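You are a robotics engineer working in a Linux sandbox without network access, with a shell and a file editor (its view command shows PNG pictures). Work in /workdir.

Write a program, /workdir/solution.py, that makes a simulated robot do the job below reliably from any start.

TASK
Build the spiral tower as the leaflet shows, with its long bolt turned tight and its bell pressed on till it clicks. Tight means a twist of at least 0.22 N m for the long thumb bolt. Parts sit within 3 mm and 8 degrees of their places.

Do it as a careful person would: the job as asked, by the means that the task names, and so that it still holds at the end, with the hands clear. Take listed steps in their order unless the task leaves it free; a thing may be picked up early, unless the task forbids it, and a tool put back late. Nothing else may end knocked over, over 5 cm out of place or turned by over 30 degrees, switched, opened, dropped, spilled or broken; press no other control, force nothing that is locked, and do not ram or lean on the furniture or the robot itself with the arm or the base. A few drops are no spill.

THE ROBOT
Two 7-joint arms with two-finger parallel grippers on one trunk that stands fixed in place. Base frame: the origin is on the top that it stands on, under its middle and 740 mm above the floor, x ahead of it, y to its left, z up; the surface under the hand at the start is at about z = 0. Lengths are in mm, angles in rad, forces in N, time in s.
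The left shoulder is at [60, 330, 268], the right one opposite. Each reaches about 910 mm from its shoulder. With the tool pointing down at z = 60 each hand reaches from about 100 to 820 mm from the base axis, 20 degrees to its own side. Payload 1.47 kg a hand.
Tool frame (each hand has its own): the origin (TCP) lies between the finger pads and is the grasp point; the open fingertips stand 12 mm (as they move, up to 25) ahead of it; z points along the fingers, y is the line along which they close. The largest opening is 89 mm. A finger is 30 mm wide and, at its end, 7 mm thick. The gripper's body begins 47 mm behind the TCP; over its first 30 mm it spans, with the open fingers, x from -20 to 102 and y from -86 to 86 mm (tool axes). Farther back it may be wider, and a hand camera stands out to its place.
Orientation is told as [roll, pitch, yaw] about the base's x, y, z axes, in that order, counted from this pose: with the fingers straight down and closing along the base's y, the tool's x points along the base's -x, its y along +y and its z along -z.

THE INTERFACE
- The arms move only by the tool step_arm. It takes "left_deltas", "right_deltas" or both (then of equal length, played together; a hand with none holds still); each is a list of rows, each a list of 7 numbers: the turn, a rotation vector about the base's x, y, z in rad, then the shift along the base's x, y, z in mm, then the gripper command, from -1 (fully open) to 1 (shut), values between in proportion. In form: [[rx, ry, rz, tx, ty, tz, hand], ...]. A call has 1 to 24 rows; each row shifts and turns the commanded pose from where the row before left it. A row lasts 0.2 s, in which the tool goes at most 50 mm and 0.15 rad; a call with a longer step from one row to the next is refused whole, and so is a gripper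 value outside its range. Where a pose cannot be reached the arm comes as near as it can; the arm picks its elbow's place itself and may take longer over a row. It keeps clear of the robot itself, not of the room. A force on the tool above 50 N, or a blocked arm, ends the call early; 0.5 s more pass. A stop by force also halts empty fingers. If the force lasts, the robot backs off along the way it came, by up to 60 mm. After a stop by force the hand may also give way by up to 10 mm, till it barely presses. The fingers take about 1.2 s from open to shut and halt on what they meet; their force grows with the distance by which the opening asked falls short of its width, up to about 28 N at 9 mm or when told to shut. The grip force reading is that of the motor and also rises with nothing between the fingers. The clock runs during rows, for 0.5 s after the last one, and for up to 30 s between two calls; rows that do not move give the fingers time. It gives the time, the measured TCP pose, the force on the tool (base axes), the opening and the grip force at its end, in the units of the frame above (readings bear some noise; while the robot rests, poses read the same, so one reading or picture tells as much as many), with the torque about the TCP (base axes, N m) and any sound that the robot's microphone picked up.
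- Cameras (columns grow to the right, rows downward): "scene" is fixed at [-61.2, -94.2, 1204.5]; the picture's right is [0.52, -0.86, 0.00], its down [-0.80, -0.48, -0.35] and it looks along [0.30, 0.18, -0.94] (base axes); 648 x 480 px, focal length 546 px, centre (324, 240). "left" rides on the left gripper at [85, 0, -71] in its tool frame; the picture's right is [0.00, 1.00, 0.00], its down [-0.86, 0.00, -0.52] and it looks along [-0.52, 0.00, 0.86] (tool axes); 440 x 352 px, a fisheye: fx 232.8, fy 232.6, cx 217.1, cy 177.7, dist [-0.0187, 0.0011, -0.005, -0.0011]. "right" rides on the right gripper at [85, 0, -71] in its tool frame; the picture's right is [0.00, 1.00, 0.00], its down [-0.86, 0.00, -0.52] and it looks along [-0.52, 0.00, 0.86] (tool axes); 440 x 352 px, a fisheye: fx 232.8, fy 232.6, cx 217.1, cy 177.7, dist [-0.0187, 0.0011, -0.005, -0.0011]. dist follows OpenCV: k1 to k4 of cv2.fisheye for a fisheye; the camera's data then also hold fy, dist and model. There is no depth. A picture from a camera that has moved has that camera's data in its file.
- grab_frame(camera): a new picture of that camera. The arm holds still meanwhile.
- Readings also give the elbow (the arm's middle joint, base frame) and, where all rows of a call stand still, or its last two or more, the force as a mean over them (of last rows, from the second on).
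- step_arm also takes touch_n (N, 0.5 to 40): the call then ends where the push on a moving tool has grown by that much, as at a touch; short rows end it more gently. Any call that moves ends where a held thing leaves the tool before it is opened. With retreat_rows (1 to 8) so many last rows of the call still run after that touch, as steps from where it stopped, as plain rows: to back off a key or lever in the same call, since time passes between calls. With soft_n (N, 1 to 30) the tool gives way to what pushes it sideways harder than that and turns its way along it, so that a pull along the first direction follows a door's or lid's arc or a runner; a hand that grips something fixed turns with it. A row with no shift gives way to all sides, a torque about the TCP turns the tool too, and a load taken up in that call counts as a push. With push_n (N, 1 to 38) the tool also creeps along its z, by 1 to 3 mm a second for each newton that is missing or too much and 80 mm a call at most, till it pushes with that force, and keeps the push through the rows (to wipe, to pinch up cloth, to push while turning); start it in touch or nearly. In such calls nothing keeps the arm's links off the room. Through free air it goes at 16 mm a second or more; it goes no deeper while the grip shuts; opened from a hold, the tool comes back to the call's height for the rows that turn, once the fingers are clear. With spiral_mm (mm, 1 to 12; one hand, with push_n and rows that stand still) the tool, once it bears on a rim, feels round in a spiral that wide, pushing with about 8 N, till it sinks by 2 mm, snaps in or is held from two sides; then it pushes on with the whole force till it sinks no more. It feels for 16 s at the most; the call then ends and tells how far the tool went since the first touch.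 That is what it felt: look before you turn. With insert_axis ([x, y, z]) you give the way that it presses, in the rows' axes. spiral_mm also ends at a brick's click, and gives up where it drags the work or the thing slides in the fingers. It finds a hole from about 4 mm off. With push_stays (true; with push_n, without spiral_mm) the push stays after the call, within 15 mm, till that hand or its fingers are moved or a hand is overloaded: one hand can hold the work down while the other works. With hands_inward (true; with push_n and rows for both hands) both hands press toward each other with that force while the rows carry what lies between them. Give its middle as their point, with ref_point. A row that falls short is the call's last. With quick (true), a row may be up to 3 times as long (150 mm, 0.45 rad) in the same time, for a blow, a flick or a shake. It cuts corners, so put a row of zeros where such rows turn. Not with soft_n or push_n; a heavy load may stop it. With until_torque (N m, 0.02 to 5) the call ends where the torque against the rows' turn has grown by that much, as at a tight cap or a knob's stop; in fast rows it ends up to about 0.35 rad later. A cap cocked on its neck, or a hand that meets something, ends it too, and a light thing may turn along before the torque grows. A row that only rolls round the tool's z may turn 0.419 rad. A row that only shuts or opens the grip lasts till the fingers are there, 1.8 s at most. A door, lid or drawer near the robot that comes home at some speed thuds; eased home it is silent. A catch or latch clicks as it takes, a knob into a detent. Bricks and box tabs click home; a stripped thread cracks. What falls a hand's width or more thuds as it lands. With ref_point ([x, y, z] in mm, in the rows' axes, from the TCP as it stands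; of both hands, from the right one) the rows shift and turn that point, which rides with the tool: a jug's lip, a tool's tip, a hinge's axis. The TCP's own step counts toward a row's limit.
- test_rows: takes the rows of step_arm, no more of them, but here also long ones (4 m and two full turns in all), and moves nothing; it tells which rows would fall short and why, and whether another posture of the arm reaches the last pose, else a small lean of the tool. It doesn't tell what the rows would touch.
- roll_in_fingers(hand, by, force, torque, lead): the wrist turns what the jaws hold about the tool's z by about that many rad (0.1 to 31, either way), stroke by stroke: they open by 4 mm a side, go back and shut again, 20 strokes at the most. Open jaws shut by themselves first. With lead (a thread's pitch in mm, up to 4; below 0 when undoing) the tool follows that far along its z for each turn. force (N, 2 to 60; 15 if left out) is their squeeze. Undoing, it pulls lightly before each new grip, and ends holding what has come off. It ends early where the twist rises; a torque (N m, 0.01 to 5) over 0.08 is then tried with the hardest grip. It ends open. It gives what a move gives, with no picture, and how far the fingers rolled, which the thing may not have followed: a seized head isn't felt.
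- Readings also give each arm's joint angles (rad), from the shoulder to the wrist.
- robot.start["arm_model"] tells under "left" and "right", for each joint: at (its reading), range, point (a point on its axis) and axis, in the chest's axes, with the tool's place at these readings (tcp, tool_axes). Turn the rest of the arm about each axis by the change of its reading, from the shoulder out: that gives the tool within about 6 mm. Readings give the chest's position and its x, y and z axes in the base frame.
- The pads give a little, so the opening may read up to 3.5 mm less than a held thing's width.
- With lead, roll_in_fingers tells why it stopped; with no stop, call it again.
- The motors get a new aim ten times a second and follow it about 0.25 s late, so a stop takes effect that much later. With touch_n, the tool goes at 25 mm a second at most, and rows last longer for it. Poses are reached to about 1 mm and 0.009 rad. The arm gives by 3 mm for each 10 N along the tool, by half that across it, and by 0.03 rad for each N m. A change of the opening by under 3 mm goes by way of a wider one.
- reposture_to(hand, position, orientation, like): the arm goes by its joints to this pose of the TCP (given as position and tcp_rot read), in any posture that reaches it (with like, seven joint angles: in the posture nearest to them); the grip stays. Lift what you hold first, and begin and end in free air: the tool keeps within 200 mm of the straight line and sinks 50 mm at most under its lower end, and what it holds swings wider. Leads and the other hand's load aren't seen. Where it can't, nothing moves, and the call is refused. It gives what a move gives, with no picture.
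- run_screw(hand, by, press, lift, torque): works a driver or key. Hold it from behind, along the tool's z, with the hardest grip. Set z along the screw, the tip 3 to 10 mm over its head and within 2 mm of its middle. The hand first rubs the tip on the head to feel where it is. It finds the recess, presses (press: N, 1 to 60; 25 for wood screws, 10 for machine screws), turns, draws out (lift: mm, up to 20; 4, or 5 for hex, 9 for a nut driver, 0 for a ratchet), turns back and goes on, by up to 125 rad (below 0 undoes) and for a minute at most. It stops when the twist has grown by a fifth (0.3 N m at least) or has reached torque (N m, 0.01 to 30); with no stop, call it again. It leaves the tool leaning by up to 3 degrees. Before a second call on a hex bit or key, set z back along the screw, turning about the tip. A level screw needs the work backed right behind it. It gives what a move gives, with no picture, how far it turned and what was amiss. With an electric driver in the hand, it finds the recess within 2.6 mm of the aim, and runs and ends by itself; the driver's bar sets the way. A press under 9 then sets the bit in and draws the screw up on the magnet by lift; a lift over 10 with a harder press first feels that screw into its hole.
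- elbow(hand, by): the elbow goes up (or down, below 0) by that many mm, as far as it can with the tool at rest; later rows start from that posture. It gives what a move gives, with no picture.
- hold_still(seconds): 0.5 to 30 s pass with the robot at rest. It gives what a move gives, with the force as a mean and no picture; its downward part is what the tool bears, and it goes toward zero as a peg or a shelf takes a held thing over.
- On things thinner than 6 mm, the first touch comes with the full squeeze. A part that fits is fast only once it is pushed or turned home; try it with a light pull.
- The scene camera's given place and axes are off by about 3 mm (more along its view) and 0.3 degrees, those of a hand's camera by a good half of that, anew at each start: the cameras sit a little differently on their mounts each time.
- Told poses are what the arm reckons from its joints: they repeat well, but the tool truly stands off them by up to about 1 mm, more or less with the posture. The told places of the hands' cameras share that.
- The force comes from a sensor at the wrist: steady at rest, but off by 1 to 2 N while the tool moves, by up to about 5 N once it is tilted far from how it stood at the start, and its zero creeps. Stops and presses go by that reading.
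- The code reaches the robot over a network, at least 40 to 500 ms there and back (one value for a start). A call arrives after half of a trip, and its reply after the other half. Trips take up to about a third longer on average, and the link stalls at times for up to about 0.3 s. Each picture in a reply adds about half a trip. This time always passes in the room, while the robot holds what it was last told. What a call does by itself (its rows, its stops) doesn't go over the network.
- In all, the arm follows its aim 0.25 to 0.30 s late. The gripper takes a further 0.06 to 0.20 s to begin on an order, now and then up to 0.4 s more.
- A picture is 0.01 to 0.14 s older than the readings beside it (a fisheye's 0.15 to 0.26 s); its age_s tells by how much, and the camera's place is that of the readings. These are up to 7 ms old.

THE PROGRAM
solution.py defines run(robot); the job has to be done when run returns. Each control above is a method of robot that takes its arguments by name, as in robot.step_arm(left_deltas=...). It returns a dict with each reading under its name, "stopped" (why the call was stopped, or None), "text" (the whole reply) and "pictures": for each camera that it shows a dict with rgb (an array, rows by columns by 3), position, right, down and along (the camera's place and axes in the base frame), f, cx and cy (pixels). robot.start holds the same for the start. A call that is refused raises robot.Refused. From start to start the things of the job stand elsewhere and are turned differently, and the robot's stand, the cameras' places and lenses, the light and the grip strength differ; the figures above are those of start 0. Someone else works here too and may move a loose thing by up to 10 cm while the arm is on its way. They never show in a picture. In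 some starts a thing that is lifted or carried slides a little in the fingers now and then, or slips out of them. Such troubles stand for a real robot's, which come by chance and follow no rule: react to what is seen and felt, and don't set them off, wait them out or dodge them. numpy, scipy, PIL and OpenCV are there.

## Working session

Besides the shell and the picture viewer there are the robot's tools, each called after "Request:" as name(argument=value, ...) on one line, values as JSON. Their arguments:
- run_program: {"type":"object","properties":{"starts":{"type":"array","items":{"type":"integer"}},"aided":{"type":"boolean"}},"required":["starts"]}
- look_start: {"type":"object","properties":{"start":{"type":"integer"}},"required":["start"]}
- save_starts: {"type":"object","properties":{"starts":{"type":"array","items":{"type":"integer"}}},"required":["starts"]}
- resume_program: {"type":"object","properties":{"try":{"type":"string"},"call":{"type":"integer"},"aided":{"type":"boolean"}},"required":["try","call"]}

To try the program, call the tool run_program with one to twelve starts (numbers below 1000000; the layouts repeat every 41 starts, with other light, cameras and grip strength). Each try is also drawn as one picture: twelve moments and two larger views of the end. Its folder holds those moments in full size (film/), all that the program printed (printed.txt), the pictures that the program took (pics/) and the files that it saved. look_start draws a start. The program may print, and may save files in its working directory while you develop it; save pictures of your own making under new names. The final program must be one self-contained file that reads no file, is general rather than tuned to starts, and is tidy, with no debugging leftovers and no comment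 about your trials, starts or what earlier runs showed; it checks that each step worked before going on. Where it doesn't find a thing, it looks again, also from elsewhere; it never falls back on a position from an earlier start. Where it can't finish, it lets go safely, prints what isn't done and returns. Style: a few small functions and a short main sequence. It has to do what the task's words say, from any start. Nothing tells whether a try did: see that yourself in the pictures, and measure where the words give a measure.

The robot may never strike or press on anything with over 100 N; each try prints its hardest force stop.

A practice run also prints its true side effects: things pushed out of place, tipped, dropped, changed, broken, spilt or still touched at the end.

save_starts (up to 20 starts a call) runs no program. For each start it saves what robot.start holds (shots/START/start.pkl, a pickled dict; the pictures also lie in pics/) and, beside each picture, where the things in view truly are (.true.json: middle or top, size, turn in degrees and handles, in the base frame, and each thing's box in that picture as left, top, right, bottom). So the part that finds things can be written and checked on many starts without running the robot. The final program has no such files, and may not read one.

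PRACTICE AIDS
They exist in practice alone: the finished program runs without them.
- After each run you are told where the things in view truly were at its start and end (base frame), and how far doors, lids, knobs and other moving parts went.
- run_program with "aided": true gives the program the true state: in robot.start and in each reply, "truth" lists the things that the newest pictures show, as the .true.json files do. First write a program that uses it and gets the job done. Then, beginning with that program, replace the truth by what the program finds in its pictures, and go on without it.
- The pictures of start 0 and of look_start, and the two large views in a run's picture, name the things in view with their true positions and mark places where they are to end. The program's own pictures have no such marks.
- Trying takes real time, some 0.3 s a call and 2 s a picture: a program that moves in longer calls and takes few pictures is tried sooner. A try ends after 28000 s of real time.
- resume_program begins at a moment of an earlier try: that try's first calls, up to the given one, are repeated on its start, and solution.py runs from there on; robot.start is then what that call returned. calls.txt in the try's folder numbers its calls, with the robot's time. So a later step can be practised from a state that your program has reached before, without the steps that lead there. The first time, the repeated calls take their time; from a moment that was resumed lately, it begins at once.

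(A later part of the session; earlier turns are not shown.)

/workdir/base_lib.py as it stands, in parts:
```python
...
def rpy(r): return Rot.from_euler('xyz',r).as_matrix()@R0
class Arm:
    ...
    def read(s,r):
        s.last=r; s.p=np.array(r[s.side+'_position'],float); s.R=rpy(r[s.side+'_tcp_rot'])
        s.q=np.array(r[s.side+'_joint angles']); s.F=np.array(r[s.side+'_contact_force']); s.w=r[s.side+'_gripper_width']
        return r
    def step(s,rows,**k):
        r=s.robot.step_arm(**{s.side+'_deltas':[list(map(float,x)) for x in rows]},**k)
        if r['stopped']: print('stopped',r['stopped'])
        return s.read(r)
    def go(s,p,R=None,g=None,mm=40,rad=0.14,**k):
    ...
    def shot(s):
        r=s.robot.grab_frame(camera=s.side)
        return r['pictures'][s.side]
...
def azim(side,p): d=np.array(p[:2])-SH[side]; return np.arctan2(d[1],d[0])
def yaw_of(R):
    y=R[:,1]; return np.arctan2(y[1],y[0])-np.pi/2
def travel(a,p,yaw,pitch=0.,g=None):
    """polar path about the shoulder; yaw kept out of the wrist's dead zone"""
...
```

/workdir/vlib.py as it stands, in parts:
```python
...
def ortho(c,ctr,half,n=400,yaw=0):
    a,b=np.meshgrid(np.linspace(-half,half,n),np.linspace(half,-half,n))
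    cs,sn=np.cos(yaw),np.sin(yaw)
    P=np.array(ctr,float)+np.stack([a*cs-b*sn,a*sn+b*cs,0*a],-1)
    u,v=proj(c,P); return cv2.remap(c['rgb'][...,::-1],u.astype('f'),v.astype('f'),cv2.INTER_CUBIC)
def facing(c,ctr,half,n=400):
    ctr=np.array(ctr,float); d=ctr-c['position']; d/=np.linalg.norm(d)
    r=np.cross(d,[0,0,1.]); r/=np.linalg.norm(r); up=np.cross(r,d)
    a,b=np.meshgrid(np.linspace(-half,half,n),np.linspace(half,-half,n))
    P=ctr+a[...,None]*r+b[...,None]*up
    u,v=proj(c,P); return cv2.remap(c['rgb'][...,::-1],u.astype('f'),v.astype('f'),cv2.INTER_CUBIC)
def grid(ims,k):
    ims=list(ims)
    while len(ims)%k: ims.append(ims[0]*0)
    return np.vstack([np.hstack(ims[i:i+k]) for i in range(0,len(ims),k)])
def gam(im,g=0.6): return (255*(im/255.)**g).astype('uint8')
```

View /workdir/tmp/a.png

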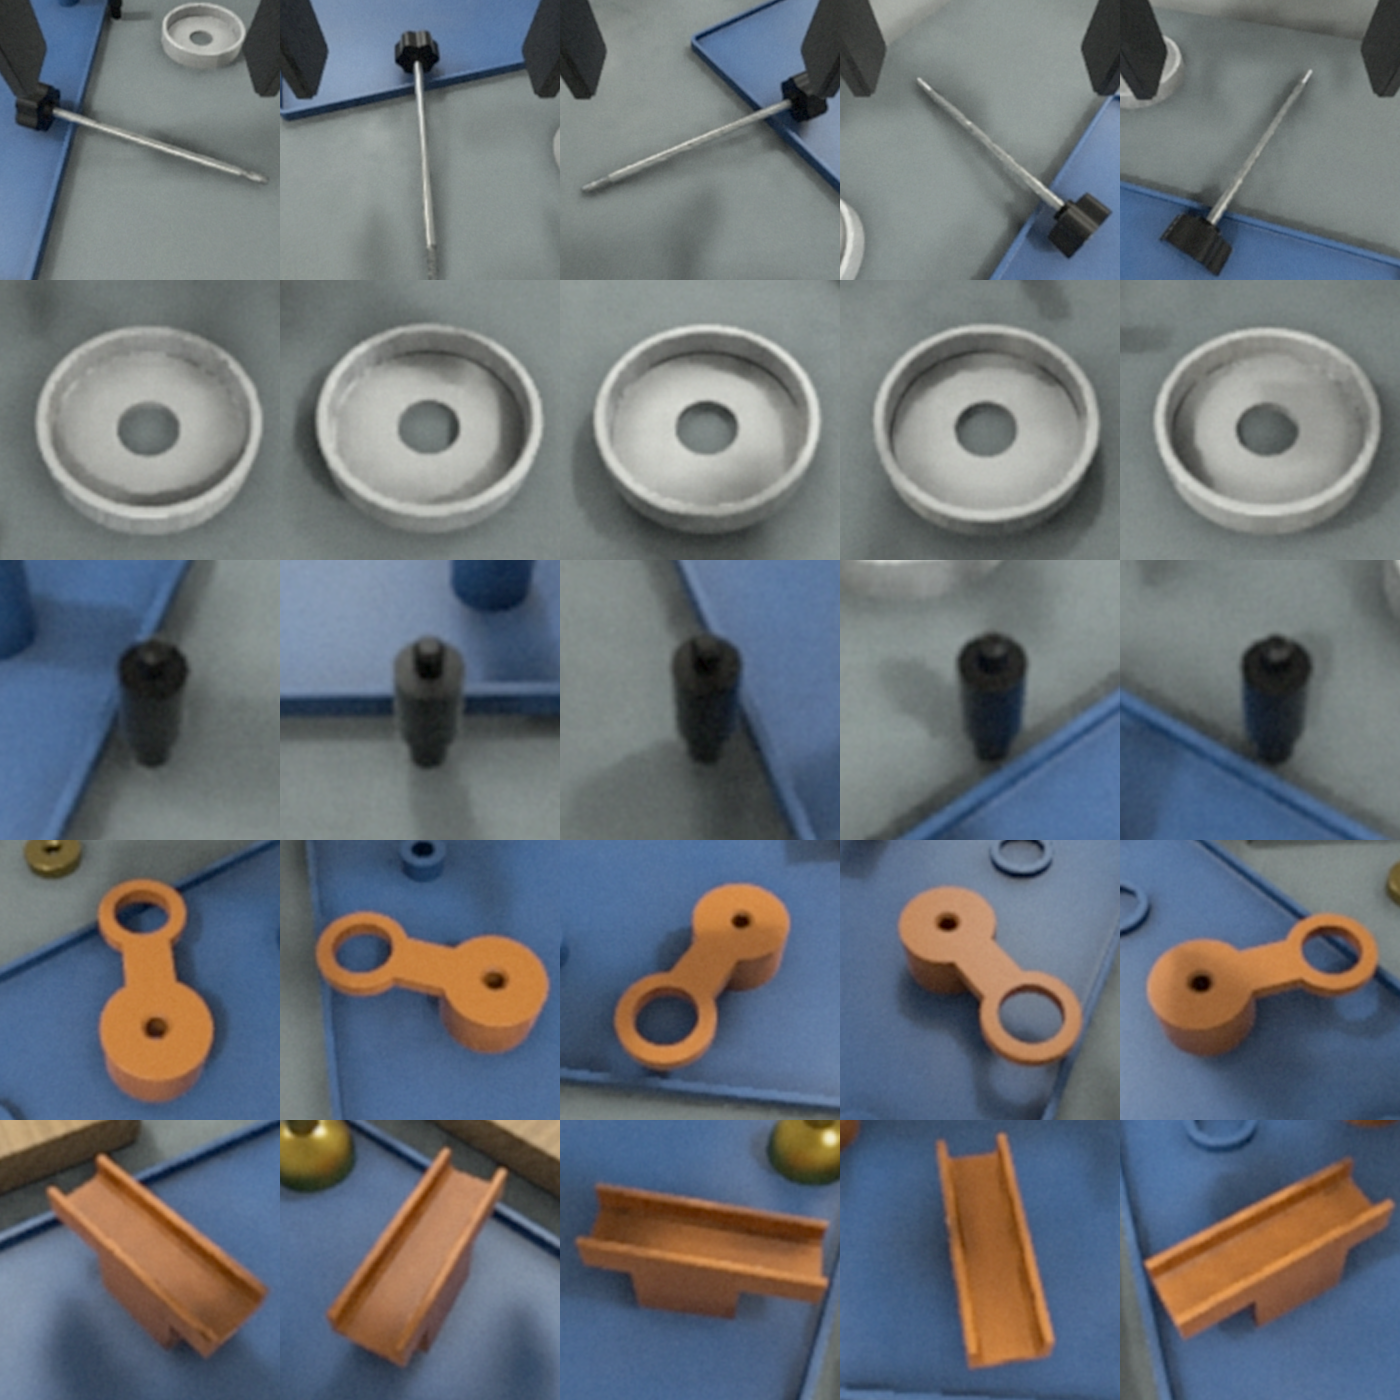

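View /workdir/tmp/b.png

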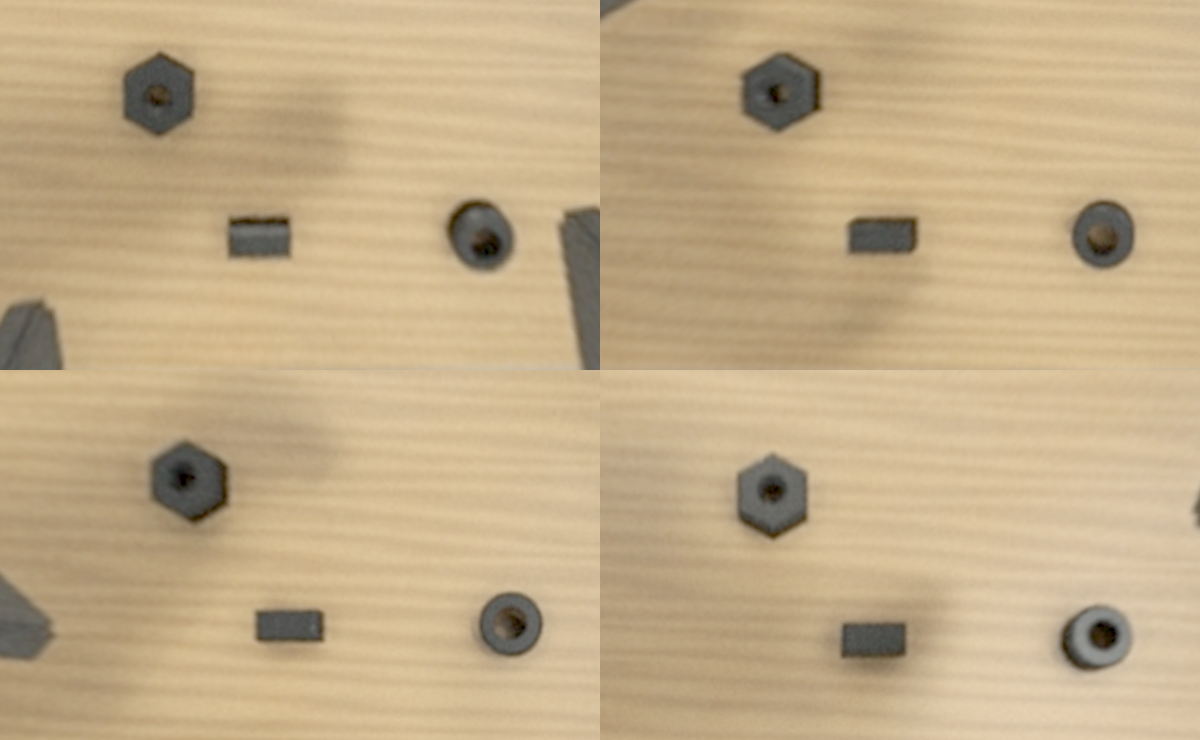

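```bash
cd /workdir; python3 -c "
from vlib import *
o=pickle.load(open('runs/005_start2/views.pkl','rb'))
ims=[ortho(c,[430,-180,15],60,300) for n,c,t in o if n=='chute'][:4]
cv2.imwrite('tmp/a.png',grid(ims,4))
"; cat runs/005_start2/calls.txt | head -8 | cut -c1-200; ls -l --time-style=full-iso runs/005_start2 | head
```

```text
1 0.1 s test_rows
2 0.1 s test_rows
3 3.3 s step_arm
4 5.3 s step_arm
5 6.3 s step_arm
6 6.4 s grab_frame
7 8.8 s step_arm
8 9.8 s step_arm
total 19596
-rw-r--r-- 1 agent agent     2508 1970-01-01 00:00:00.000000000 +0000 calls.txt
drwxr-xr-x 2 agent agent     4096 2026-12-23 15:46:16.573593918 +0000 film
-rw-r--r-- 1 agent agent  1337856 1970-01-01 00:00:00.000000000 +0000 film.png
drwxr-xr-x 2 agent agent     4096 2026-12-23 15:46:04.888578996 +0000 pics
-rw-r--r-- 1 agent agent    10630 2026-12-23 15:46:02.726250459 +0000 printed.txt
-rw-r--r-- 1 agent agent     4005 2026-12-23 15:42:52.723643079 +0000 solution.py
-rw-r--r-- 1 agent agent 18696793 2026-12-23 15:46:04.905593426 +0000 views.pkl
```

View /workdir/tmp/a.png

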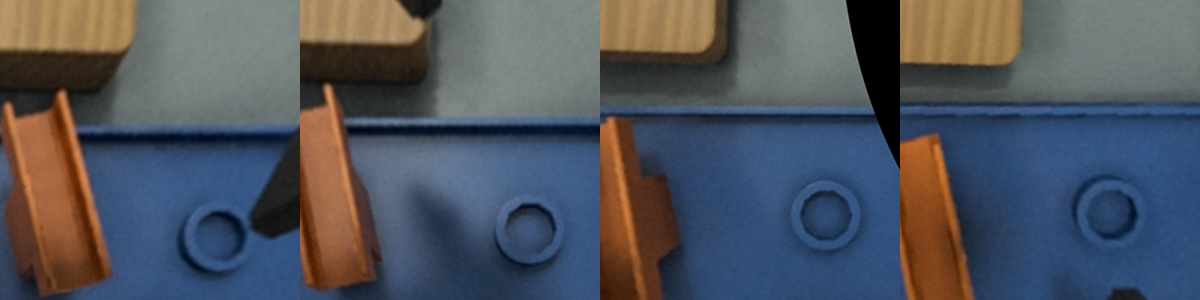

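```bash
cd /workdir; cat >> vlib.py <<'E'
def ray(c,u,v):
    x=(u-c['cx'])/c['f']; y=(v-c['cy'])/c['fy']; td=np.hypot(x,y); th=td; k=c['dist']
    for _ in range(6):
        t2=th*th; th=td/(1+t2*(k[0]+t2*(k[1]+t2*(k[2]+t2*k[3]))))
    s=np.sin(th)/np.maximum(td,1e-9)
    return np.multiply.outer(x*s,c['right'])+np.multiply.outer(y*s,c['down'])+np.multiply.outer(np.cos(th),c['along'])
def onz(c,u,v,z):
    d=ray(c,u,v); return c['position']+d*((z-c['position'][2])/d[...,2])[...,None]
E
python3 -c "
from vlib import *
o=pickle.load(open('runs/005_start2/views.pkl','rb'))
for n,c,t in o:
  if n in('chute','base'):
    h=cv2.cvtColor(c['rgb'],cv2.COLOR_RGB2HSV); m=((h[...,0]>22)&(h[...,0]<45)&(h[...,1]>170)&(h[...,2]>40)).astype('uint8')
    k,l,st,ce=cv2.connectedComponentsWithStats(m)
    for i in range(1,k):
        if st[i,4]>200: print(n,st[i,4],onz(c,*ce[i],15).round(1))
"
```

```text
(no output)
```

```bash
cd /workdir; python3 -c "
from vlib import *
o=pickle.load(open('runs/005_start2/views.pkl','rb'))
ims=[ortho(c,[330,-200,15],60,300) for n,c,t in o if n=='chute'][:4]
cv2.imwrite('tmp/a.png',grid(ims,4))
"
```

```text
(no output)
```

View /workdir/tmp/a.png

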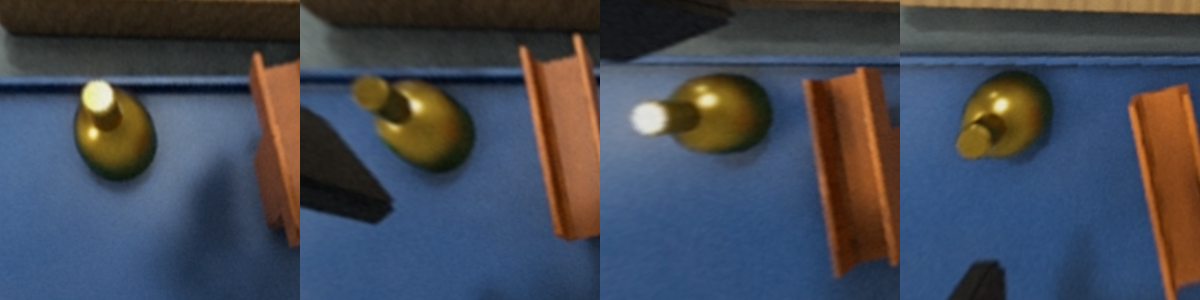

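```bash
cd /workdir; sed -i "s/^    print(a.side,'psi.*$//" base_lib.py; cat > explore.py <<'E'
def run(robot):
    L=Arm(robot,'left'); A=Arm(robot,'right')
    out=[]
    def gcmd(w): return 1-2*w/89
    def tip(w): return 12+np.sqrt(55**2-(35.465-(89-w)/2)**2)-42.04
    P=np.array([380,-100,280.])
    travel(L,[380,100,260],np.pi/2)
    RL=rpy([0,np.pi/2,np.pi/2])
    travel(L,P+[0,105-71,-65],np.pi/2,np.pi/2)
    print(L.p,L.q)
    def rot(v,d): a=np.radians(d); return np.array([v[0]*np.cos(a)-v[1]*np.sin(a),v[0]*np.sin(a)+v[1]*np.cos(a)])
    def snap(name):
        A.step([[0]*6+[A.g]]*2)
        r=robot.grab_frame(camera='left'); out.append((name,r['pictures']['left'],A.p,A.R,A.w))
    def show(name,xy,yaw,w,ztip,zc):
        travel(A,[A.p[0],min(A.p[1],-250),A.p[2]],yaw_of(A.R))
        travel(A,[*xy,120],yaw,g=gcmd(min(89,w+14)))
        z=ztip+tip(w)
        A.go([*xy,z],rpy([0,0,yaw]),mm=20); A.step([[0]*6+[A.g]]*2)
        A.g=1; r=A.step([[0]*6+[1]]); r=A.step([[0]*6+[1]]*2); print(name,A.w,r['right_gripper_force'],A.F,A.p)
        A.go([*xy,120],mm=20); A.step([[0]*6+[A.g]]*2)
        r=robot.grab_frame(camera='right'); out.append((name+'_own',r['pictures']['right'],A.p,A.R,A.w))
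        off=z-zc
        travel(A,[380,-260,280+off],np.pi/2)
        A.go(P+[0,0,off],rpy([0,0,np.pi/2])); snap(name)
        A.go(P+[0,0,off],rpy([0,0,np.pi*0.75])); snap(name)
        A.go(P+[0,-30,off],rpy([0,0,np.pi]))
        R=Rot.from_euler('x',1.25).as_matrix()@rpy([0,0,np.pi])
        A.go(P+[0,-5,10]-R[:,2]*off,R); snap(name)
        A.go(P+[0,-160,off],rpy([0,0,np.pi]))
        travel(A,[*xy,120],yaw); A.go([*xy,z+0.5],rpy([0,0,yaw]),mm=20); A.step([[0]*6+[A.g]]*2)
        A.g=gcmd(min(89,w+14)); A.step([[0]*6+[A.g]]); A.go([*xy,120],mm=20)
    show('collar',[564,-289],2.0,27,2,4)
    show('chute',[384,-205],np.radians(102),21,24,21)
    show('bell',[315.6,-187],np.radians(180),10,28,20)
    show('bracket',np.array([477,-284])-rot([-9.4,17.7],-147),np.radians(-147+120+180),36,15,15)
    show('cup',[420,-543],np.radians(180),69,6,8)
    show('post',[448,-464],np.radians(150),14,27,21)
    show('drum',[177,-74],np.radians(180),40,15,15)
    show('ramp',np.array([184,-196])+rot([18.75,0],-167),np.radians(-167),36,7,11)
    travel(L,[380,250,260],np.pi/2)
    ys=[]
    for y in [2.0,3.14,4.3]:
        az=azim('right',[475,-31]); travel(A,[475,-31,110],y+az,g=-1); A.step([[0]*6+[-1]]*2)
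        r=robot.grab_frame(camera='right'); out.append(('funnelT',r['pictures']['right'],A.p,A.R,A.w))
    pickle.dump(out,open('views.pkl','wb'))
E
cat base_lib.py explore.py > solution.py
```

```text
(no output)
```

Request:
run_program(starts=[2])

```text
start 2: the program ran to its end; ended at 318 s after 222 calls; force stops 0; side effects: pressed on wallx- with the arm or base; picture: runs/006_start2/film.png
truly, at the start (base frame, mm): spiral tower base middle [343.0, -33.0, 14.0], turned 88.0 degrees; foot drum middle [177.0, -74.0, 15.0], turned 125.0 degrees; catch cup middle [420.0, -543.0, 8.0], turned -110.0 degrees; run-out chute middle [384.0, -205.0, 21.0], turned 102.0 degrees; spiral ramp middle [170.0, 35.0, 11.0], turned 81.0 degrees; spiral ramp middle [381.0, 422.0, 15.0], turned 101.0 degrees; spiral ramp middle [184.0, -196.0, 14.0], turned -167.0 degrees; spiral ramp middle [442.0, 275.0, 15.0], turned -5.0 degrees; spiral ramp middle [522.0, 477.0, 14.0], turned 26.0 degrees; spiral ramp middle [256.0, 426.0, 15.0], turned -3.0 degrees; spiral ramp middle [345.0, 280.0, 15.0], turned -6.0 degrees; funnel bracket middle [477.0, -284.0, 15.0], turned -147.0 degrees; brass collar middle [564.0, -289.0, 4.0], turned -98.0 degrees; ball funnel middle [475.0, -31.0, 16.0], turned -141.0 degrees; bell post middle [448.0, -464.0, 22.0], turned 72.0 degrees; long thumb bolt middle [307.0, -503.0, 11.0], turned 168.0 degrees
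truly, at the end (base frame, mm): spiral tower base middle [343.0, -33.0, 14.0], turned 88.0 degrees; foot drum middle [178.0, -74.0, 15.0], turned 127.0 degrees; catch cup middle [420.0, -543.0, 8.0], turned -110.0 degrees; run-out chute middle [441.0, -404.0, 21.0], turned 34.0 degrees; spiral ramp middle [170.0, 35.0, 11.0], turned 81.0 degrees; spiral ramp middle [381.0, 422.0, 15.0], turned 101.0 degrees; spiral ramp middle [184.0, -196.0, 14.0], turned -167.0 degrees; spiral ramp middle [442.0, 275.0, 15.0], turned -5.0 degrees; spiral ramp middle [522.0, 477.0, 14.0], turned 26.0 degrees; spiral ramp middle [256.0, 426.0, 15.0], turned -3.0 degrees; spiral ramp middle [345.0, 280.0, 15.0], turned -6.0 degrees; funnel bracket middle [476.0, -282.0, 15.0], turned -148.0 degrees; brass collar middle [564.0, -289.0, 4.0], turned -95.0 degrees; ball funnel middle [475.0, -31.0, 16.0], turned -141.0 degrees; bell post middle [448.0, -463.0, 22.0], turned 74.0 degrees; long thumb bolt middle [307.0, -503.0, 11.0], turned 168.0 degrees
[380.  -66.1 215.5] [ 0.693  0.152 -0.22   2.506  2.009  1.382 -2.688]
collar 26.2 28.0 [ 0.  -0.1  0.5] [ 563.3 -289.1   27. ]
chute 20.9 28.0 [0.  0.1 0.3] [ 383.4 -205.6   48.8]
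stopped stopped in row 5 (right hand): the held thing left the tool; the commanded pose is now the measured one
stopped stopped in row 1 (right hand): the held thing left the tool; the commanded pose is now the measured one
bell 12.2 27.4 [0.1 0.1 0.5] [ 315.4 -186.7   52.5]
bracket 33.8 27.6 [ 0.1 -0.3  0.6] [ 459.4 -274.2   39.3]
cup 67.6 27.3 [0.2 0.  0.7] [ 420.6 -543.    24.6]
post 13.7 27.6 [ 0.1 -0.1  0.1] [ 447.5 -464.5   51.7]
drum 39.5 27.2 [ 0.  -0.1  0.5] [176.1 -74.1  38.9]
stopped stopped in row 5 (right hand): the arm was blocked (forearm on something outside); the commanded pose is now the measured one
stopped stopped in row 2 (right hand): the arm was blocked (forearm on something outside); the commanded pose is now the measured one
stopped stopped in row 3 (right hand): the arm was blocked (forearm on something outside); the commanded pose is now the measured one
ramp 0.0 21.3 [ 0.  -0.1 -0.2] [ 203.3 -213.2  141.8]
stopped stopped in row 2 (right hand): the arm was blocked (forearm on something outside); the commanded pose is now the measured one
stopped stopped in row 1 (right hand): the arm was blocked (forearm on something outside); the commanded pose is now the measured one
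stopped stopped in row 1 (right hand): the arm was blocked (forearm on something outside); the commanded pose is now the measured one
```

View /workdir/runs/006_start2/film.png

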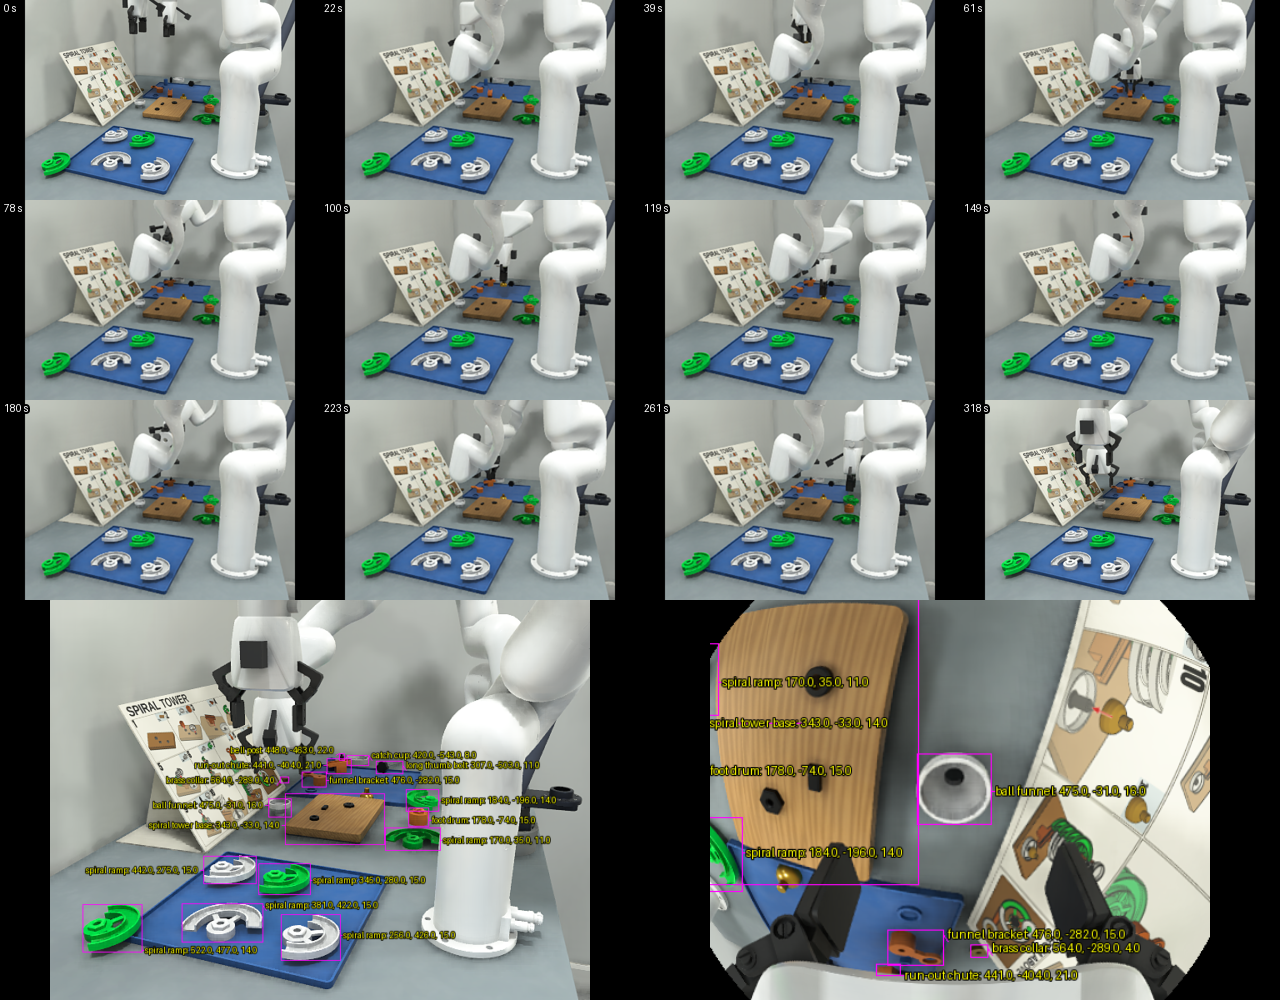

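```bash
cd /workdir; python3 -c "
from vlib import *
o=pickle.load(open('runs/006_start2/views.pkl','rb'))
ims=[]
for nm in ['collar','bell','bracket','cup','post','drum']:
    for n,c,p,R,w in o:
        if n==nm+'_own': ims.append(gam(facing(c,p+R[:,2]*20,42,250),.7))
        if n==nm: ims.append(gam(facing(c,[380,-100,280],42,250),.7))
cv2.imwrite('tmp/a.png',grid(ims,4))
"
```

```text
(no output)
```

View /workdir/tmp/a.png

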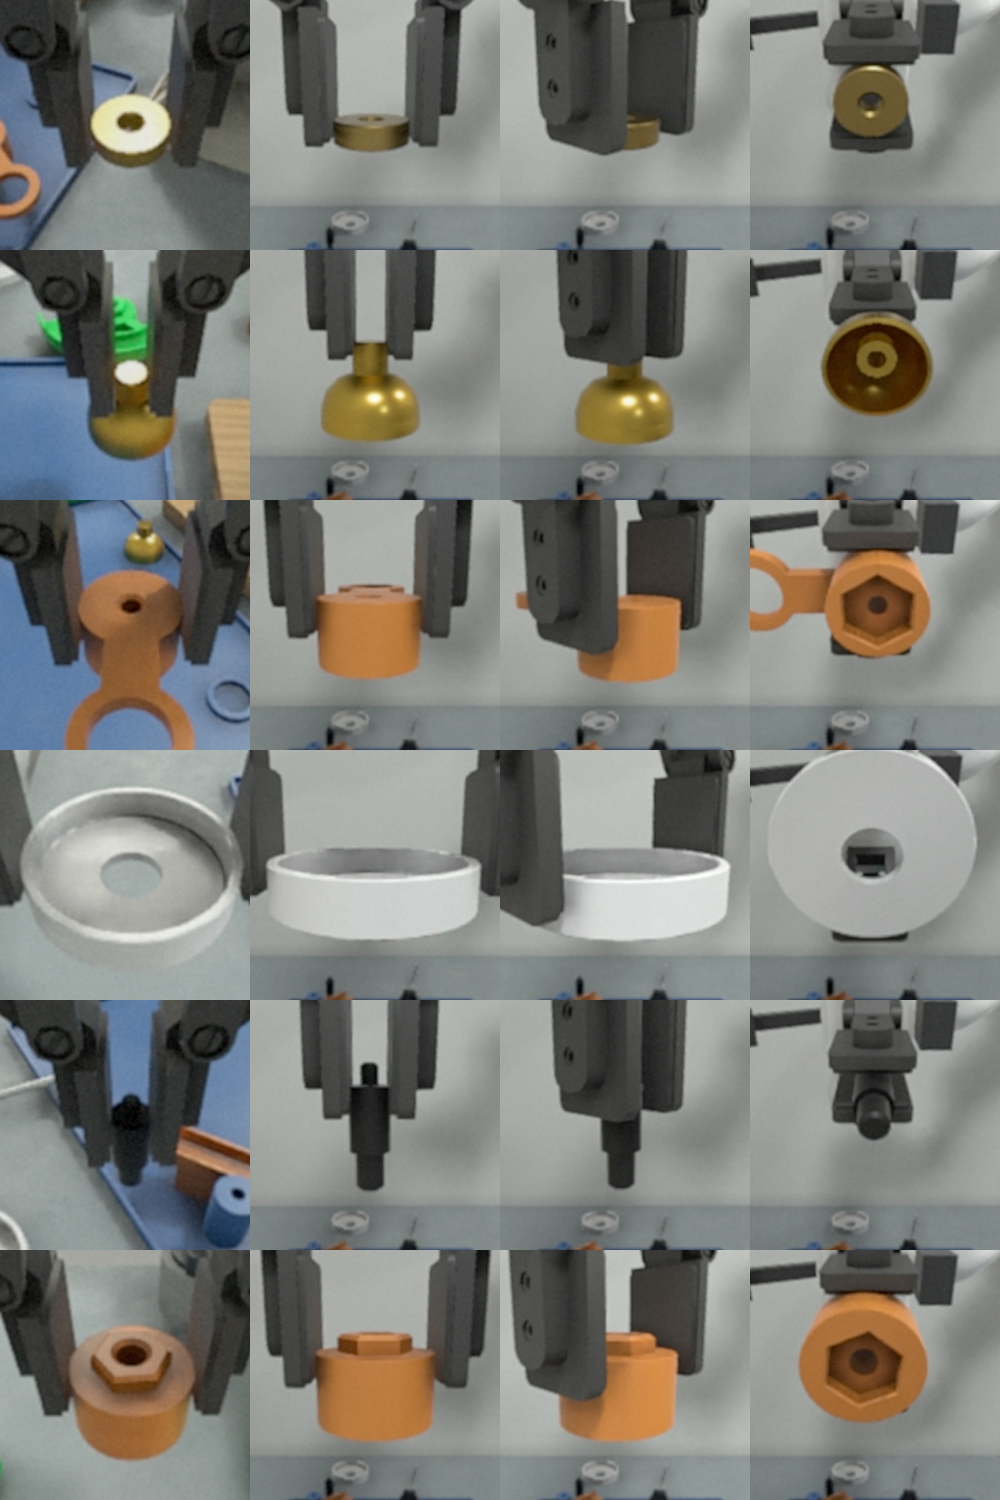

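```bash
cd /workdir
cat > tmp/stats.py <<'E'
import json,pickle,glob,collections
import numpy as np
rows=[]
T={}
for i in range(31):
    best={}
    for c in ['scene','left','right']:
        for t in json.load(open(f'shots/{i}/pics/000_{c}.true.json'))['things']:
            best[(t['name'],tuple(t['centre']))]=t
    T[i]=list(best.values())
    for t in best.values():
        c=np.array(t['centre'][:2]); a=np.radians(t['yaw'])
        if t['name']=='spiral ramp': c=c+18.75*np.array([np.cos(a),np.sin(a)])
        rows.append((min(np.linalg.norm(c-[60,330]),np.linalg.norm(c-[60,-330])),i,t['name'],c.round(),t['yaw']))
pickle.dump(T,open('truth.pkl','wb'))
rows.sort(key=lambda r:r[0])
for r in rows[:14]: print(round(r[0]),*r[1:])
print(np.histogram([r[0] for r in rows],[0,150,175,200,225,250,300,400,500,600,700,800])[0])
import cv2
im=np.full((760,1500,3),255,'uint8')
col={'spiral ramp':(0,160,0),'spiral tower base':(0,90,160),'long thumb bolt':(0,0,0),'bell post':(255,0,255)}
for d,i,n,c,y in rows: cv2.circle(im,(int(680-c[1]),int(700-c[0])),4,col.get(n,(0,120,255)),-1)
for p in [(60,330),(60,-330),(0,0)]: cv2.circle(im,(680-p[1],700-p[0]),63,(100,100,100),2)
cv2.imwrite('tmp/a.png',cv2.resize(im,None,fx=.6,fy=.6,interpolation=cv2.INTER_AREA))
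for i in (3,12,15): print(pickle.load(open(f'shots/{i}/start.pkl','rb'))['text'].split('\n')[9:17])
E
python3 tmp/stats.py; sed -n 30,44p runs/006_start2/calls.txt
```

```text
95 28 bell post [  91. -240.] 62.0
107 18 foot drum [ 165. -308.] 119.0
109 30 spiral ramp [162. 290.] -149.0
112 17 funnel bracket [ 150. -264.] 82.0
117 3 foot drum [ 177. -333.] 27.0
121 8 foot drum [ 180. -311.] 93.0
122 0 catch cup [ 177. -363.] -159.0
122 28 long thumb bolt [ 182. -323.] 18.0
124 6 brass collar [ 174. -378.] 81.0
126 21 spiral ramp [181. 297.] 137.0
127 10 catch cup [ 111. -446.] -139.0
128 30 brass collar [ 166. -259.] -109.0
132 16 run-out chute [ 185. -287.] 115.0
135 17 spiral ramp [194. 315.] 16.0
[ 24  11  21  28  25  60 154 121  49   3   0]
['right_position: [186.8, -709.8, 327.3]', 'right_tcp_rot: [0.0, 0.0, 0.0]', 'right_contact_force: [0.0, 0.0, 0.0]', 'right_wrist_torque: [0.0, 0.0, 0.0]', 'right_gripper_width: 88.8', 'right_gripper_force: 0.0', 'right_joint angles: [-1.237, -0.267, -0.01, 2.033, -0.002, 1.375, 1.894]', 'right_elbow: [51.0, -304.8, 565.0]']
['right_position: [68.6, -730.4, 354.2]', 'right_tcp_rot: [0.0, 0.0, 0.0]', 'right_contact_force: [0.0, 0.0, 0.0]', 'right_wrist_torque: [0.0, 0.0, 0.0]', 'right_gripper_width: 88.7', 'right_gripper_force: 0.0', 'right_joint angles: [-1.386, -0.264, -0.14, 1.951, -0.037, 1.452, 1.625]', 'right_elbow: [47.9, -306.0, 563.9]']
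['right_position: [69.3, -729.9, 323.4]', 'right_tcp_rot: [0.002, -0.002, 0.0]', 'right_contact_force: [0.0, 0.0, 0.0]', 'right_wrist_torque: [0.0, 0.0, 0.0]', 'right_gripper_width: 88.8', 'right_gripper_force: 0.0', 'right_joint angles: [-1.531, -0.267, -0.017, 2.044, -0.002, 1.365, 1.595]', 'right_elbow: [57.9, -302.8, 563.9]']
30 55.0 s step_arm
31 55.8 s step_arm
32 57.4 s step_arm
33 58.8 s step_arm
34 59.8 s step_arm
35 61.0 s step_arm
36 62.1 s step_arm
37 63.5 s step_arm
38 64.5 s step_arm
39 64.6 s grab_frame
40 66.2 s step_arm
41 68.4 s step_arm
42 69.1 s step_arm
43 69.2 s grab_frame
44 71.0 s step_arm
```

View /workdir/tmp/a.png

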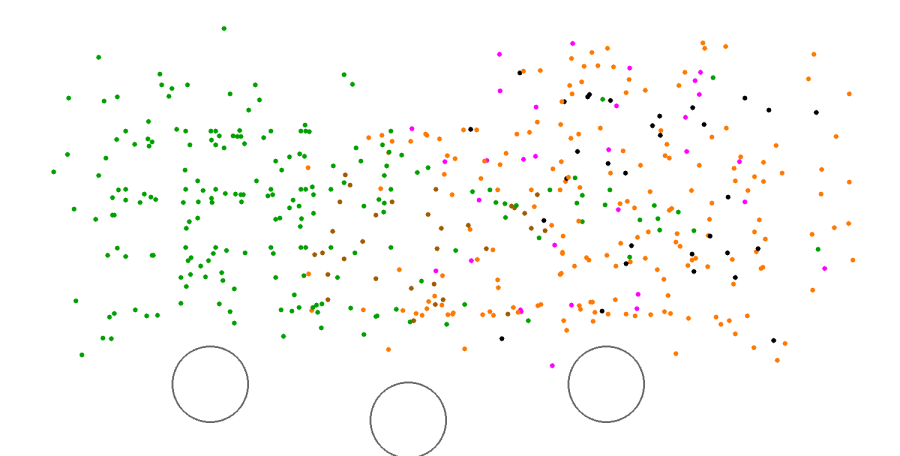

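```bash
cd /workdir; cat > kin.py <<'E'
import pickle,numpy as np
from scipy.spatial.transform import Rotation as Rot
from scipy.optimize import least_squares
np.set_printoptions(precision=2,suppress=True,linewidth=170)
S=pickle.load(open('/workdir/shots/0/start.pkl','rb'))
R0=np.diag([-1.,1.,-1.])
def rpy(r): return Rot.from_euler('xyz',r).as_matrix()@R0
def fk(side,q):
    m=S['arm_model'][side]; R=np.eye(3); t=np.array([0,0,268.]); pts=[]
    for a,p,d in zip(m['axis'],m['point'],np.array(q)-m['at']):
        p=np.array(p); pts.append(R@p+t); Rj=Rot.from_rotvec(np.array(a)/np.linalg.norm(a)*d).as_matrix()
        t=t+R@(p-Rj@p); R=R@Rj
    return R@m['tcp']+t, R@np.array(m['tool_axes']).T, np.array(pts)
def ik(side,p,R,q0,q5):
    def f(q):
        pp,RR,_=fk(side,q)
        return np.r_[(pp-p)/100,Rot.from_matrix(RR@R.T).as_rotvec(),0.1*q[2],0.0*(q[4]-q5)]
    r=np.array(S['arm_model'][side]['range'])
    s=least_squares(f,np.clip(q0,r[:,0]+.01,r[:,1]-.01),bounds=(r[:,0],r[:,1]))
    return s.x,np.abs(s.fun[:6]).max()
if __name__=='__main__':
  for z in (30,130,260):
    for q5 in (0,3.0):
        q=np.array([0,0,0,2.4,q5,0.6*(1 if q5==0 else -1),0])
        for r in (800,700,600,400,300,250,220,190,160,130,100):
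            if r>700 and z>200: continue
            x,e=ik('right',np.array([60+r,-330,z]),rpy([0,0,np.pi if q5==0 else 0]),q,q5)
            _,_,pts=fk('right',x); print(z,r,x,'%.3f'%e,(pts[3]-[60,-330,0]).round(),(pts[4]-[60,-330,0]).round())
E
python3 kin.py
```

```text
30 800 [ 0.    1.42 -0.    0.4   0.    1.05 -0.  ] 0.269 [298.   0. 259.] [649.   0. 248.]
30 700 [ 0.    1.08 -0.    0.96  0.    1.11  0.  ] 0.000 [283.   0. 361.] [624.   0. 277.]
30 600 [0.   0.68 0.   1.67 0.   0.79 0.  ] 0.000 [226.   0. 462.] [524.   0. 277.]
30 400 [0.   0.17 0.   2.51 0.   0.47 0.  ] 0.000 [101.   0. 548.] [324.  -0. 277.]
30 300 [ 0.   -0.1   0.    2.86  0.    0.39  0.  ] 0.000 [ 23.  -0. 565.] [224.  -0. 277.]
30 250 [ 0.   -0.27 -0.    3.02  0.    0.39  0.  ] 0.000 [-28.  -0. 564.] [174.  -0. 277.]
30 220 [ 0.   -0.4  -0.    3.12  0.    0.42  0.  ] 0.000 [-66.  -0. 558.] [144.  -0. 277.]
30 190 [ 0.15 -0.5  -0.24  3.16 -0.24  0.55  0.15] 0.063 [-93. -27. 549.] [133. -10. 281.]
30 160 [-0.69 -1.04  1.19  3.16  1.15  1.11 -0.69] 0.083 [-156.  193.  433.] [125.  46. 282.]
30 130 [-0.78 -1.69  1.49  3.16  1.38  1.8  -0.82] 0.153 [-170.  243.  237.] [122.  53. 285.]
30 100 [-0.77 -2.02  1.61  3.16  1.4   2.2  -0.89] 0.238 [-152.  221.  138.] [121.  56. 286.]
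30 800 [ 0.05  1.43 -0.27  0.41  0.3   1.05  3.05] 0.270 [298.   1. 260.] [649.   2. 248.]
30 700 [-0.03  1.37  0.23  0.4   2.88 -0.95  0.07] 0.432 [298.   3. 277.] [649.   6. 285.]
30 600 [-0.01  1.37  0.08  0.4   3.05 -1.28  0.02] 0.094 [298.   1. 275.] [649.   2. 283.]
30 400 [-0.07  0.55  0.1   1.9   3.05 -0.69  0.08] 0.002 [198.  -9. 491.] [476.   7. 277.]
30 300 [-0.11  0.3   0.14  2.32  3.05 -0.53  0.1 ] 0.005 [136.  -7. 533.] [376.   9. 277.]
30 250 [-0.13  0.18  0.17  2.5   3.05 -0.47  0.11] 0.010 [103.  -5. 547.] [326.  11. 277.]
30 220 [-0.14  0.1   0.19  2.61  3.05 -0.44  0.13] 0.018 [ 81.  -1. 554.] [296.  14. 276.]
30 190 [ 0.01  0.02  0.06  2.71  3.05 -0.41  0.16] 0.033 [ 58.   4. 560.] [264.  20. 276.]
30 160 [ 0.23 -0.07 -0.16  2.82  3.05 -0.39  0.15] 0.021 [ 32.  -1. 564.] [233.  17. 277.]
30 130 [ 0.21 -0.16 -0.15  2.92  3.05 -0.38  0.15] 0.009 [  5.  -7. 566.] [205.  13. 277.]
30 100 [ 0.18 -0.27 -0.11  3.02  3.05 -0.39  0.16] 0.004 [-25. -11. 564.] [175.  13. 277.]
130 800 [ 0.    1.28 -0.    0.4   0.    1.18 -0.  ] 0.288 [296.   0. 303.] [644.   0. 344.]
130 700 [ 0.    0.98 -0.    0.84  0.    1.32  0.  ] 0.000 [273.   0. 387.] [624.   0. 377.]
130 600 [ 0.    0.53 -0.    1.61  0.    1.01  0.  ] 0.000 [193.   0. 495.] [524.   0. 377.]
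130 400 [ 0.   -0.09  0.    2.44  0.    0.78  0.  ] 0.000 [ 27.  -0. 564.] [324.  -0. 377.]
130 300 [ 0.   -0.44  0.    2.77  0.    0.82  0.  ] 0.000 [-79.  -0. 555.] [224.  -0. 377.]
130 250 [ 0.   -0.68  0.    2.92  0.    0.9   0.  ] 0.000 [-142.   -0.  529.] [174.  -0. 377.]
130 220 [ 0.   -0.85  0.    3.    0.    0.98  0.  ] 0.000 [-184.   -0.  502.] [144.  -0. 377.]
130 190 [ 0.   -1.05  0.    3.08  0.    1.11  0.  ] 0.000 [-227.   -0.  460.] [114.  -0. 377.]
130 160 [ 0.   -1.29  0.    3.15  0.    1.28  0.  ] 0.000 [-266.   -0.  401.] [ 84.  -0. 377.]
130 130 [-0.41 -1.58  0.45  3.16  0.44  1.59 -0.41] 0.026 [-260.  137.  314.] [ 67.  30. 380.]
130 100 [-0.77 -2.02  0.63  3.16  0.62  2.03 -0.78] 0.023 [-182.  218.  178.] [ 52.  52. 380.]
130 800 [ 0.06  1.28 -0.29  0.41  0.31  1.18  3.05] 0.289 [295.   2. 304.] [644.   2. 344.]
130 700 [ 0.11  0.99 -0.24  0.84  0.21  1.33  3.05] 0.008 [273.  16. 386.] [624.   5. 377.]
130 600 [-0.01  1.21  0.09  0.4   3.05 -1.4   0.02] 0.129 [293.   1. 321.] [638.   2. 384.]
130 400 [-0.13  0.38  0.18  1.84  3.05 -0.93  0.08] 0.005 [156. -12. 521.] [476.   7. 377.]
130 300 [-0.27  0.09  0.33  2.25  3.05 -0.82  0.11] 0.036 [ 77.  -4. 556.] [378.  18. 376.]
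130 250 [ 0.38 -0.1  -0.32  2.45  3.05 -0.78  0.12] 0.030 [ 26.  -7. 564.] [322.  17. 378.]
130 220 [ 0.31 -0.19 -0.26  2.54  3.05 -0.78  0.12] 0.013 [ -1. -14. 565.] [294.  12. 377.]
130 190 [ 0.25 -0.29 -0.19  2.64  3.05 -0.79  0.13] 0.007 [-31. -18. 563.] [265.  11. 377.]
130 160 [ 0.21 -0.4  -0.15  2.74  3.05 -0.81  0.14] 0.004 [-64. -22. 558.] [235.  11. 377.]
130 130 [ 0.2  -0.53 -0.12  2.83  3.05 -0.84  0.15] 0.002 [-100.  -27.  547.] [205.  12. 377.]
130 100 [ 0.2  -0.67 -0.11  2.91  3.05 -0.9   0.17] 0.002 [-138.  -34.  530.] [175.  14. 377.]
260 700 [ 0.    1.03 -0.    0.4   0.    1.65  0.  ] 0.065 [278.   0. 375.] [606.   0. 501.]
260 600 [ 0.    0.44 -0.    1.36  0.    1.34  0.  ] 0.000 [173.   0. 510.] [524.  -0. 507.]
260 400 [ 0.   -0.25  0.    2.21  0.    1.18  0.  ] 0.000 [-22.  -0. 565.] [324.  -0. 507.]
260 300 [ 0.   -0.61 -0.    2.5   0.    1.26  0.  ] 0.000 [-126.   -0.  538.] [224.  -0. 507.]
260 250 [ 0.   -0.82 -0.    2.61  0.    1.35  0.  ] 0.000 [-177.   -0.  507.] [174.  -0. 507.]
260 220 [ 0.   -0.94  0.    2.67  0.    1.42  0.  ] 0.000 [-206.   -0.  482.] [144.  -0. 507.]
260 190 [ 0.   -1.08  0.    2.72  0.    1.5   0.  ] 0.000 [-233.   -0.  453.] [114.  -0. 507.]
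260 160 [ 0.   -1.21 -0.    2.76  0.    1.6   0.  ] 0.000 [-256.   -0.  420.] [ 84.  -0. 507.]
260 130 [ 0.   -1.35  0.    2.78  0.    1.71  0.  ] 0.000 [-275.   -0.  383.] [ 54.  -0. 507.]
260 100 [ 0.   -1.49  0.    2.8   0.    1.83  0.  ] 0.000 [-288.   -0.  345.] [ 24.  -0. 507.]
260 700 [ 0.08  1.01 -0.34  0.44  0.3   1.64  3.05] 0.066 [275.   4. 381.] [606.   4. 500.]
260 600 [-0.01  1.01  0.09  0.4   3.05 -1.48  0.02] 0.258 [275.   1. 381.] [600.   2. 514.]
260 400 [-0.21  0.27  0.28  1.62  3.05 -1.26  0.08] 0.010 [127. -13. 537.] [476.   9. 507.]
260 300 [ 0.5  -0.11 -0.43  2.05  3.05 -1.17  0.11] 0.036 [ 25. -11. 564.] [371.  17. 508.]
260 250 [ 0.36 -0.26 -0.28  2.21  3.05 -1.18  0.12] 0.010 [-20. -23. 564.] [325.  12. 507.]
260 220 [ 0.3  -0.36 -0.21  2.3   3.05 -1.2   0.13] 0.006 [-50. -27. 560.] [295.  11. 507.]
260 190 [ 0.27 -0.47 -0.17  2.39  3.05 -1.22  0.15] 0.004 [-80. -32. 553.] [265.  12. 507.]
260 160 [ 0.26 -0.58 -0.15  2.47  3.05 -1.25  0.17] 0.003 [-111.  -38.  542.] [235.  13. 507.]
260 130 [ 0.27 -0.7  -0.13  2.54  3.05 -1.29  0.19] 0.002 [-141.  -46.  526.] [205.  15. 507.]
260 100 [ 0.3  -0.82 -0.11  2.61  3.05 -1.35  0.24] 0.001 [-169.  -58.  506.] [174.  18. 507.]
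```

```bash
cd /workdir
cat > explore.py <<'E'
def run(robot):
    L=Arm(robot,'left'); A=Arm(robot,'right')
    out=[]; log=open('log.txt','w'); t0=time.time()
    def look(a,cam,yaw):
        R=rpy([0,0.54,yaw])
        r=travel(a,np.array(cam)-R@np.array([85,0,-71]),yaw,0.54); a.step([[0]*6+[-1]])
        out.append((a.side,a.shot(),a.p,a.R)); print(a.side,a.p,a.q,r['time_s'],time.time()-t0,file=log)
    look(L,[380,440,340],-np.pi/2)
    for y in (-520,-280,-40): look(A,[380,y,340],np.pi/2)
    travel(A,[380,-400,230],np.pi)
    for y in (220,0): look(L,[380,y,340],-np.pi/2)
    pickle.dump(out,open('survey.pkl','wb'))
    if abs(robot.start['left_position'][0]-460.5)<.2:
        travel(L,[380,400,230],np.pi)
        travel(A,[400,-330,150],np.pi/2)
        try:
            r=A.read(robot.reposture_to(hand='right',position=[400,-330,150],orientation=[0,0,np.pi/2],like=[-0.25,0.3,0.35,1.85,2.85,-0.95,-1.4]))
            print(r['text'],file=log)
            for p,y in (([260,-330,100],2.2),([180,-330,100],2.2),([165,-330,75],2.2),([180,-330,100],2.2),([250,-450,100],1.6),([120,-450,100],1.0),([300,-330,100],2.0),([300,-100,100],2.2),([400,0,180],2.4),([400,-330,150],1.57)):
                print(robot.test_rows(right_deltas=[[0,0,y-yaw_of(A.R),*(p-A.p),-1]])['text'],file=log)
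                r=A.go(p,rpy([0,0,y])); print(p,A.p,r['right_tcp_rot'],A.q,r['right_elbow'],r['time_s'],file=log)
            for d in ([.5,0,0],[.5,0,0],[.3,0,0],[-.3,0,0],[-.3,0,0],[-.5,0,0],[0,.3,0],[0,.3,0],[0,-.3,0],[0,-.3,0],[0,0,0],[0,0,-.5],[0,0,-.5]):
                r=A.step([[0,0,0,*d,-1]]); print(d,A.p,r['right_tcp_rot'],file=log)
        except robot.Refused as e: print(e,file=log)
    print('end',t0,time.time(),file=log); log.close()
E
cat base_lib.py explore.py > solution.py
```

```text
(no output)
```

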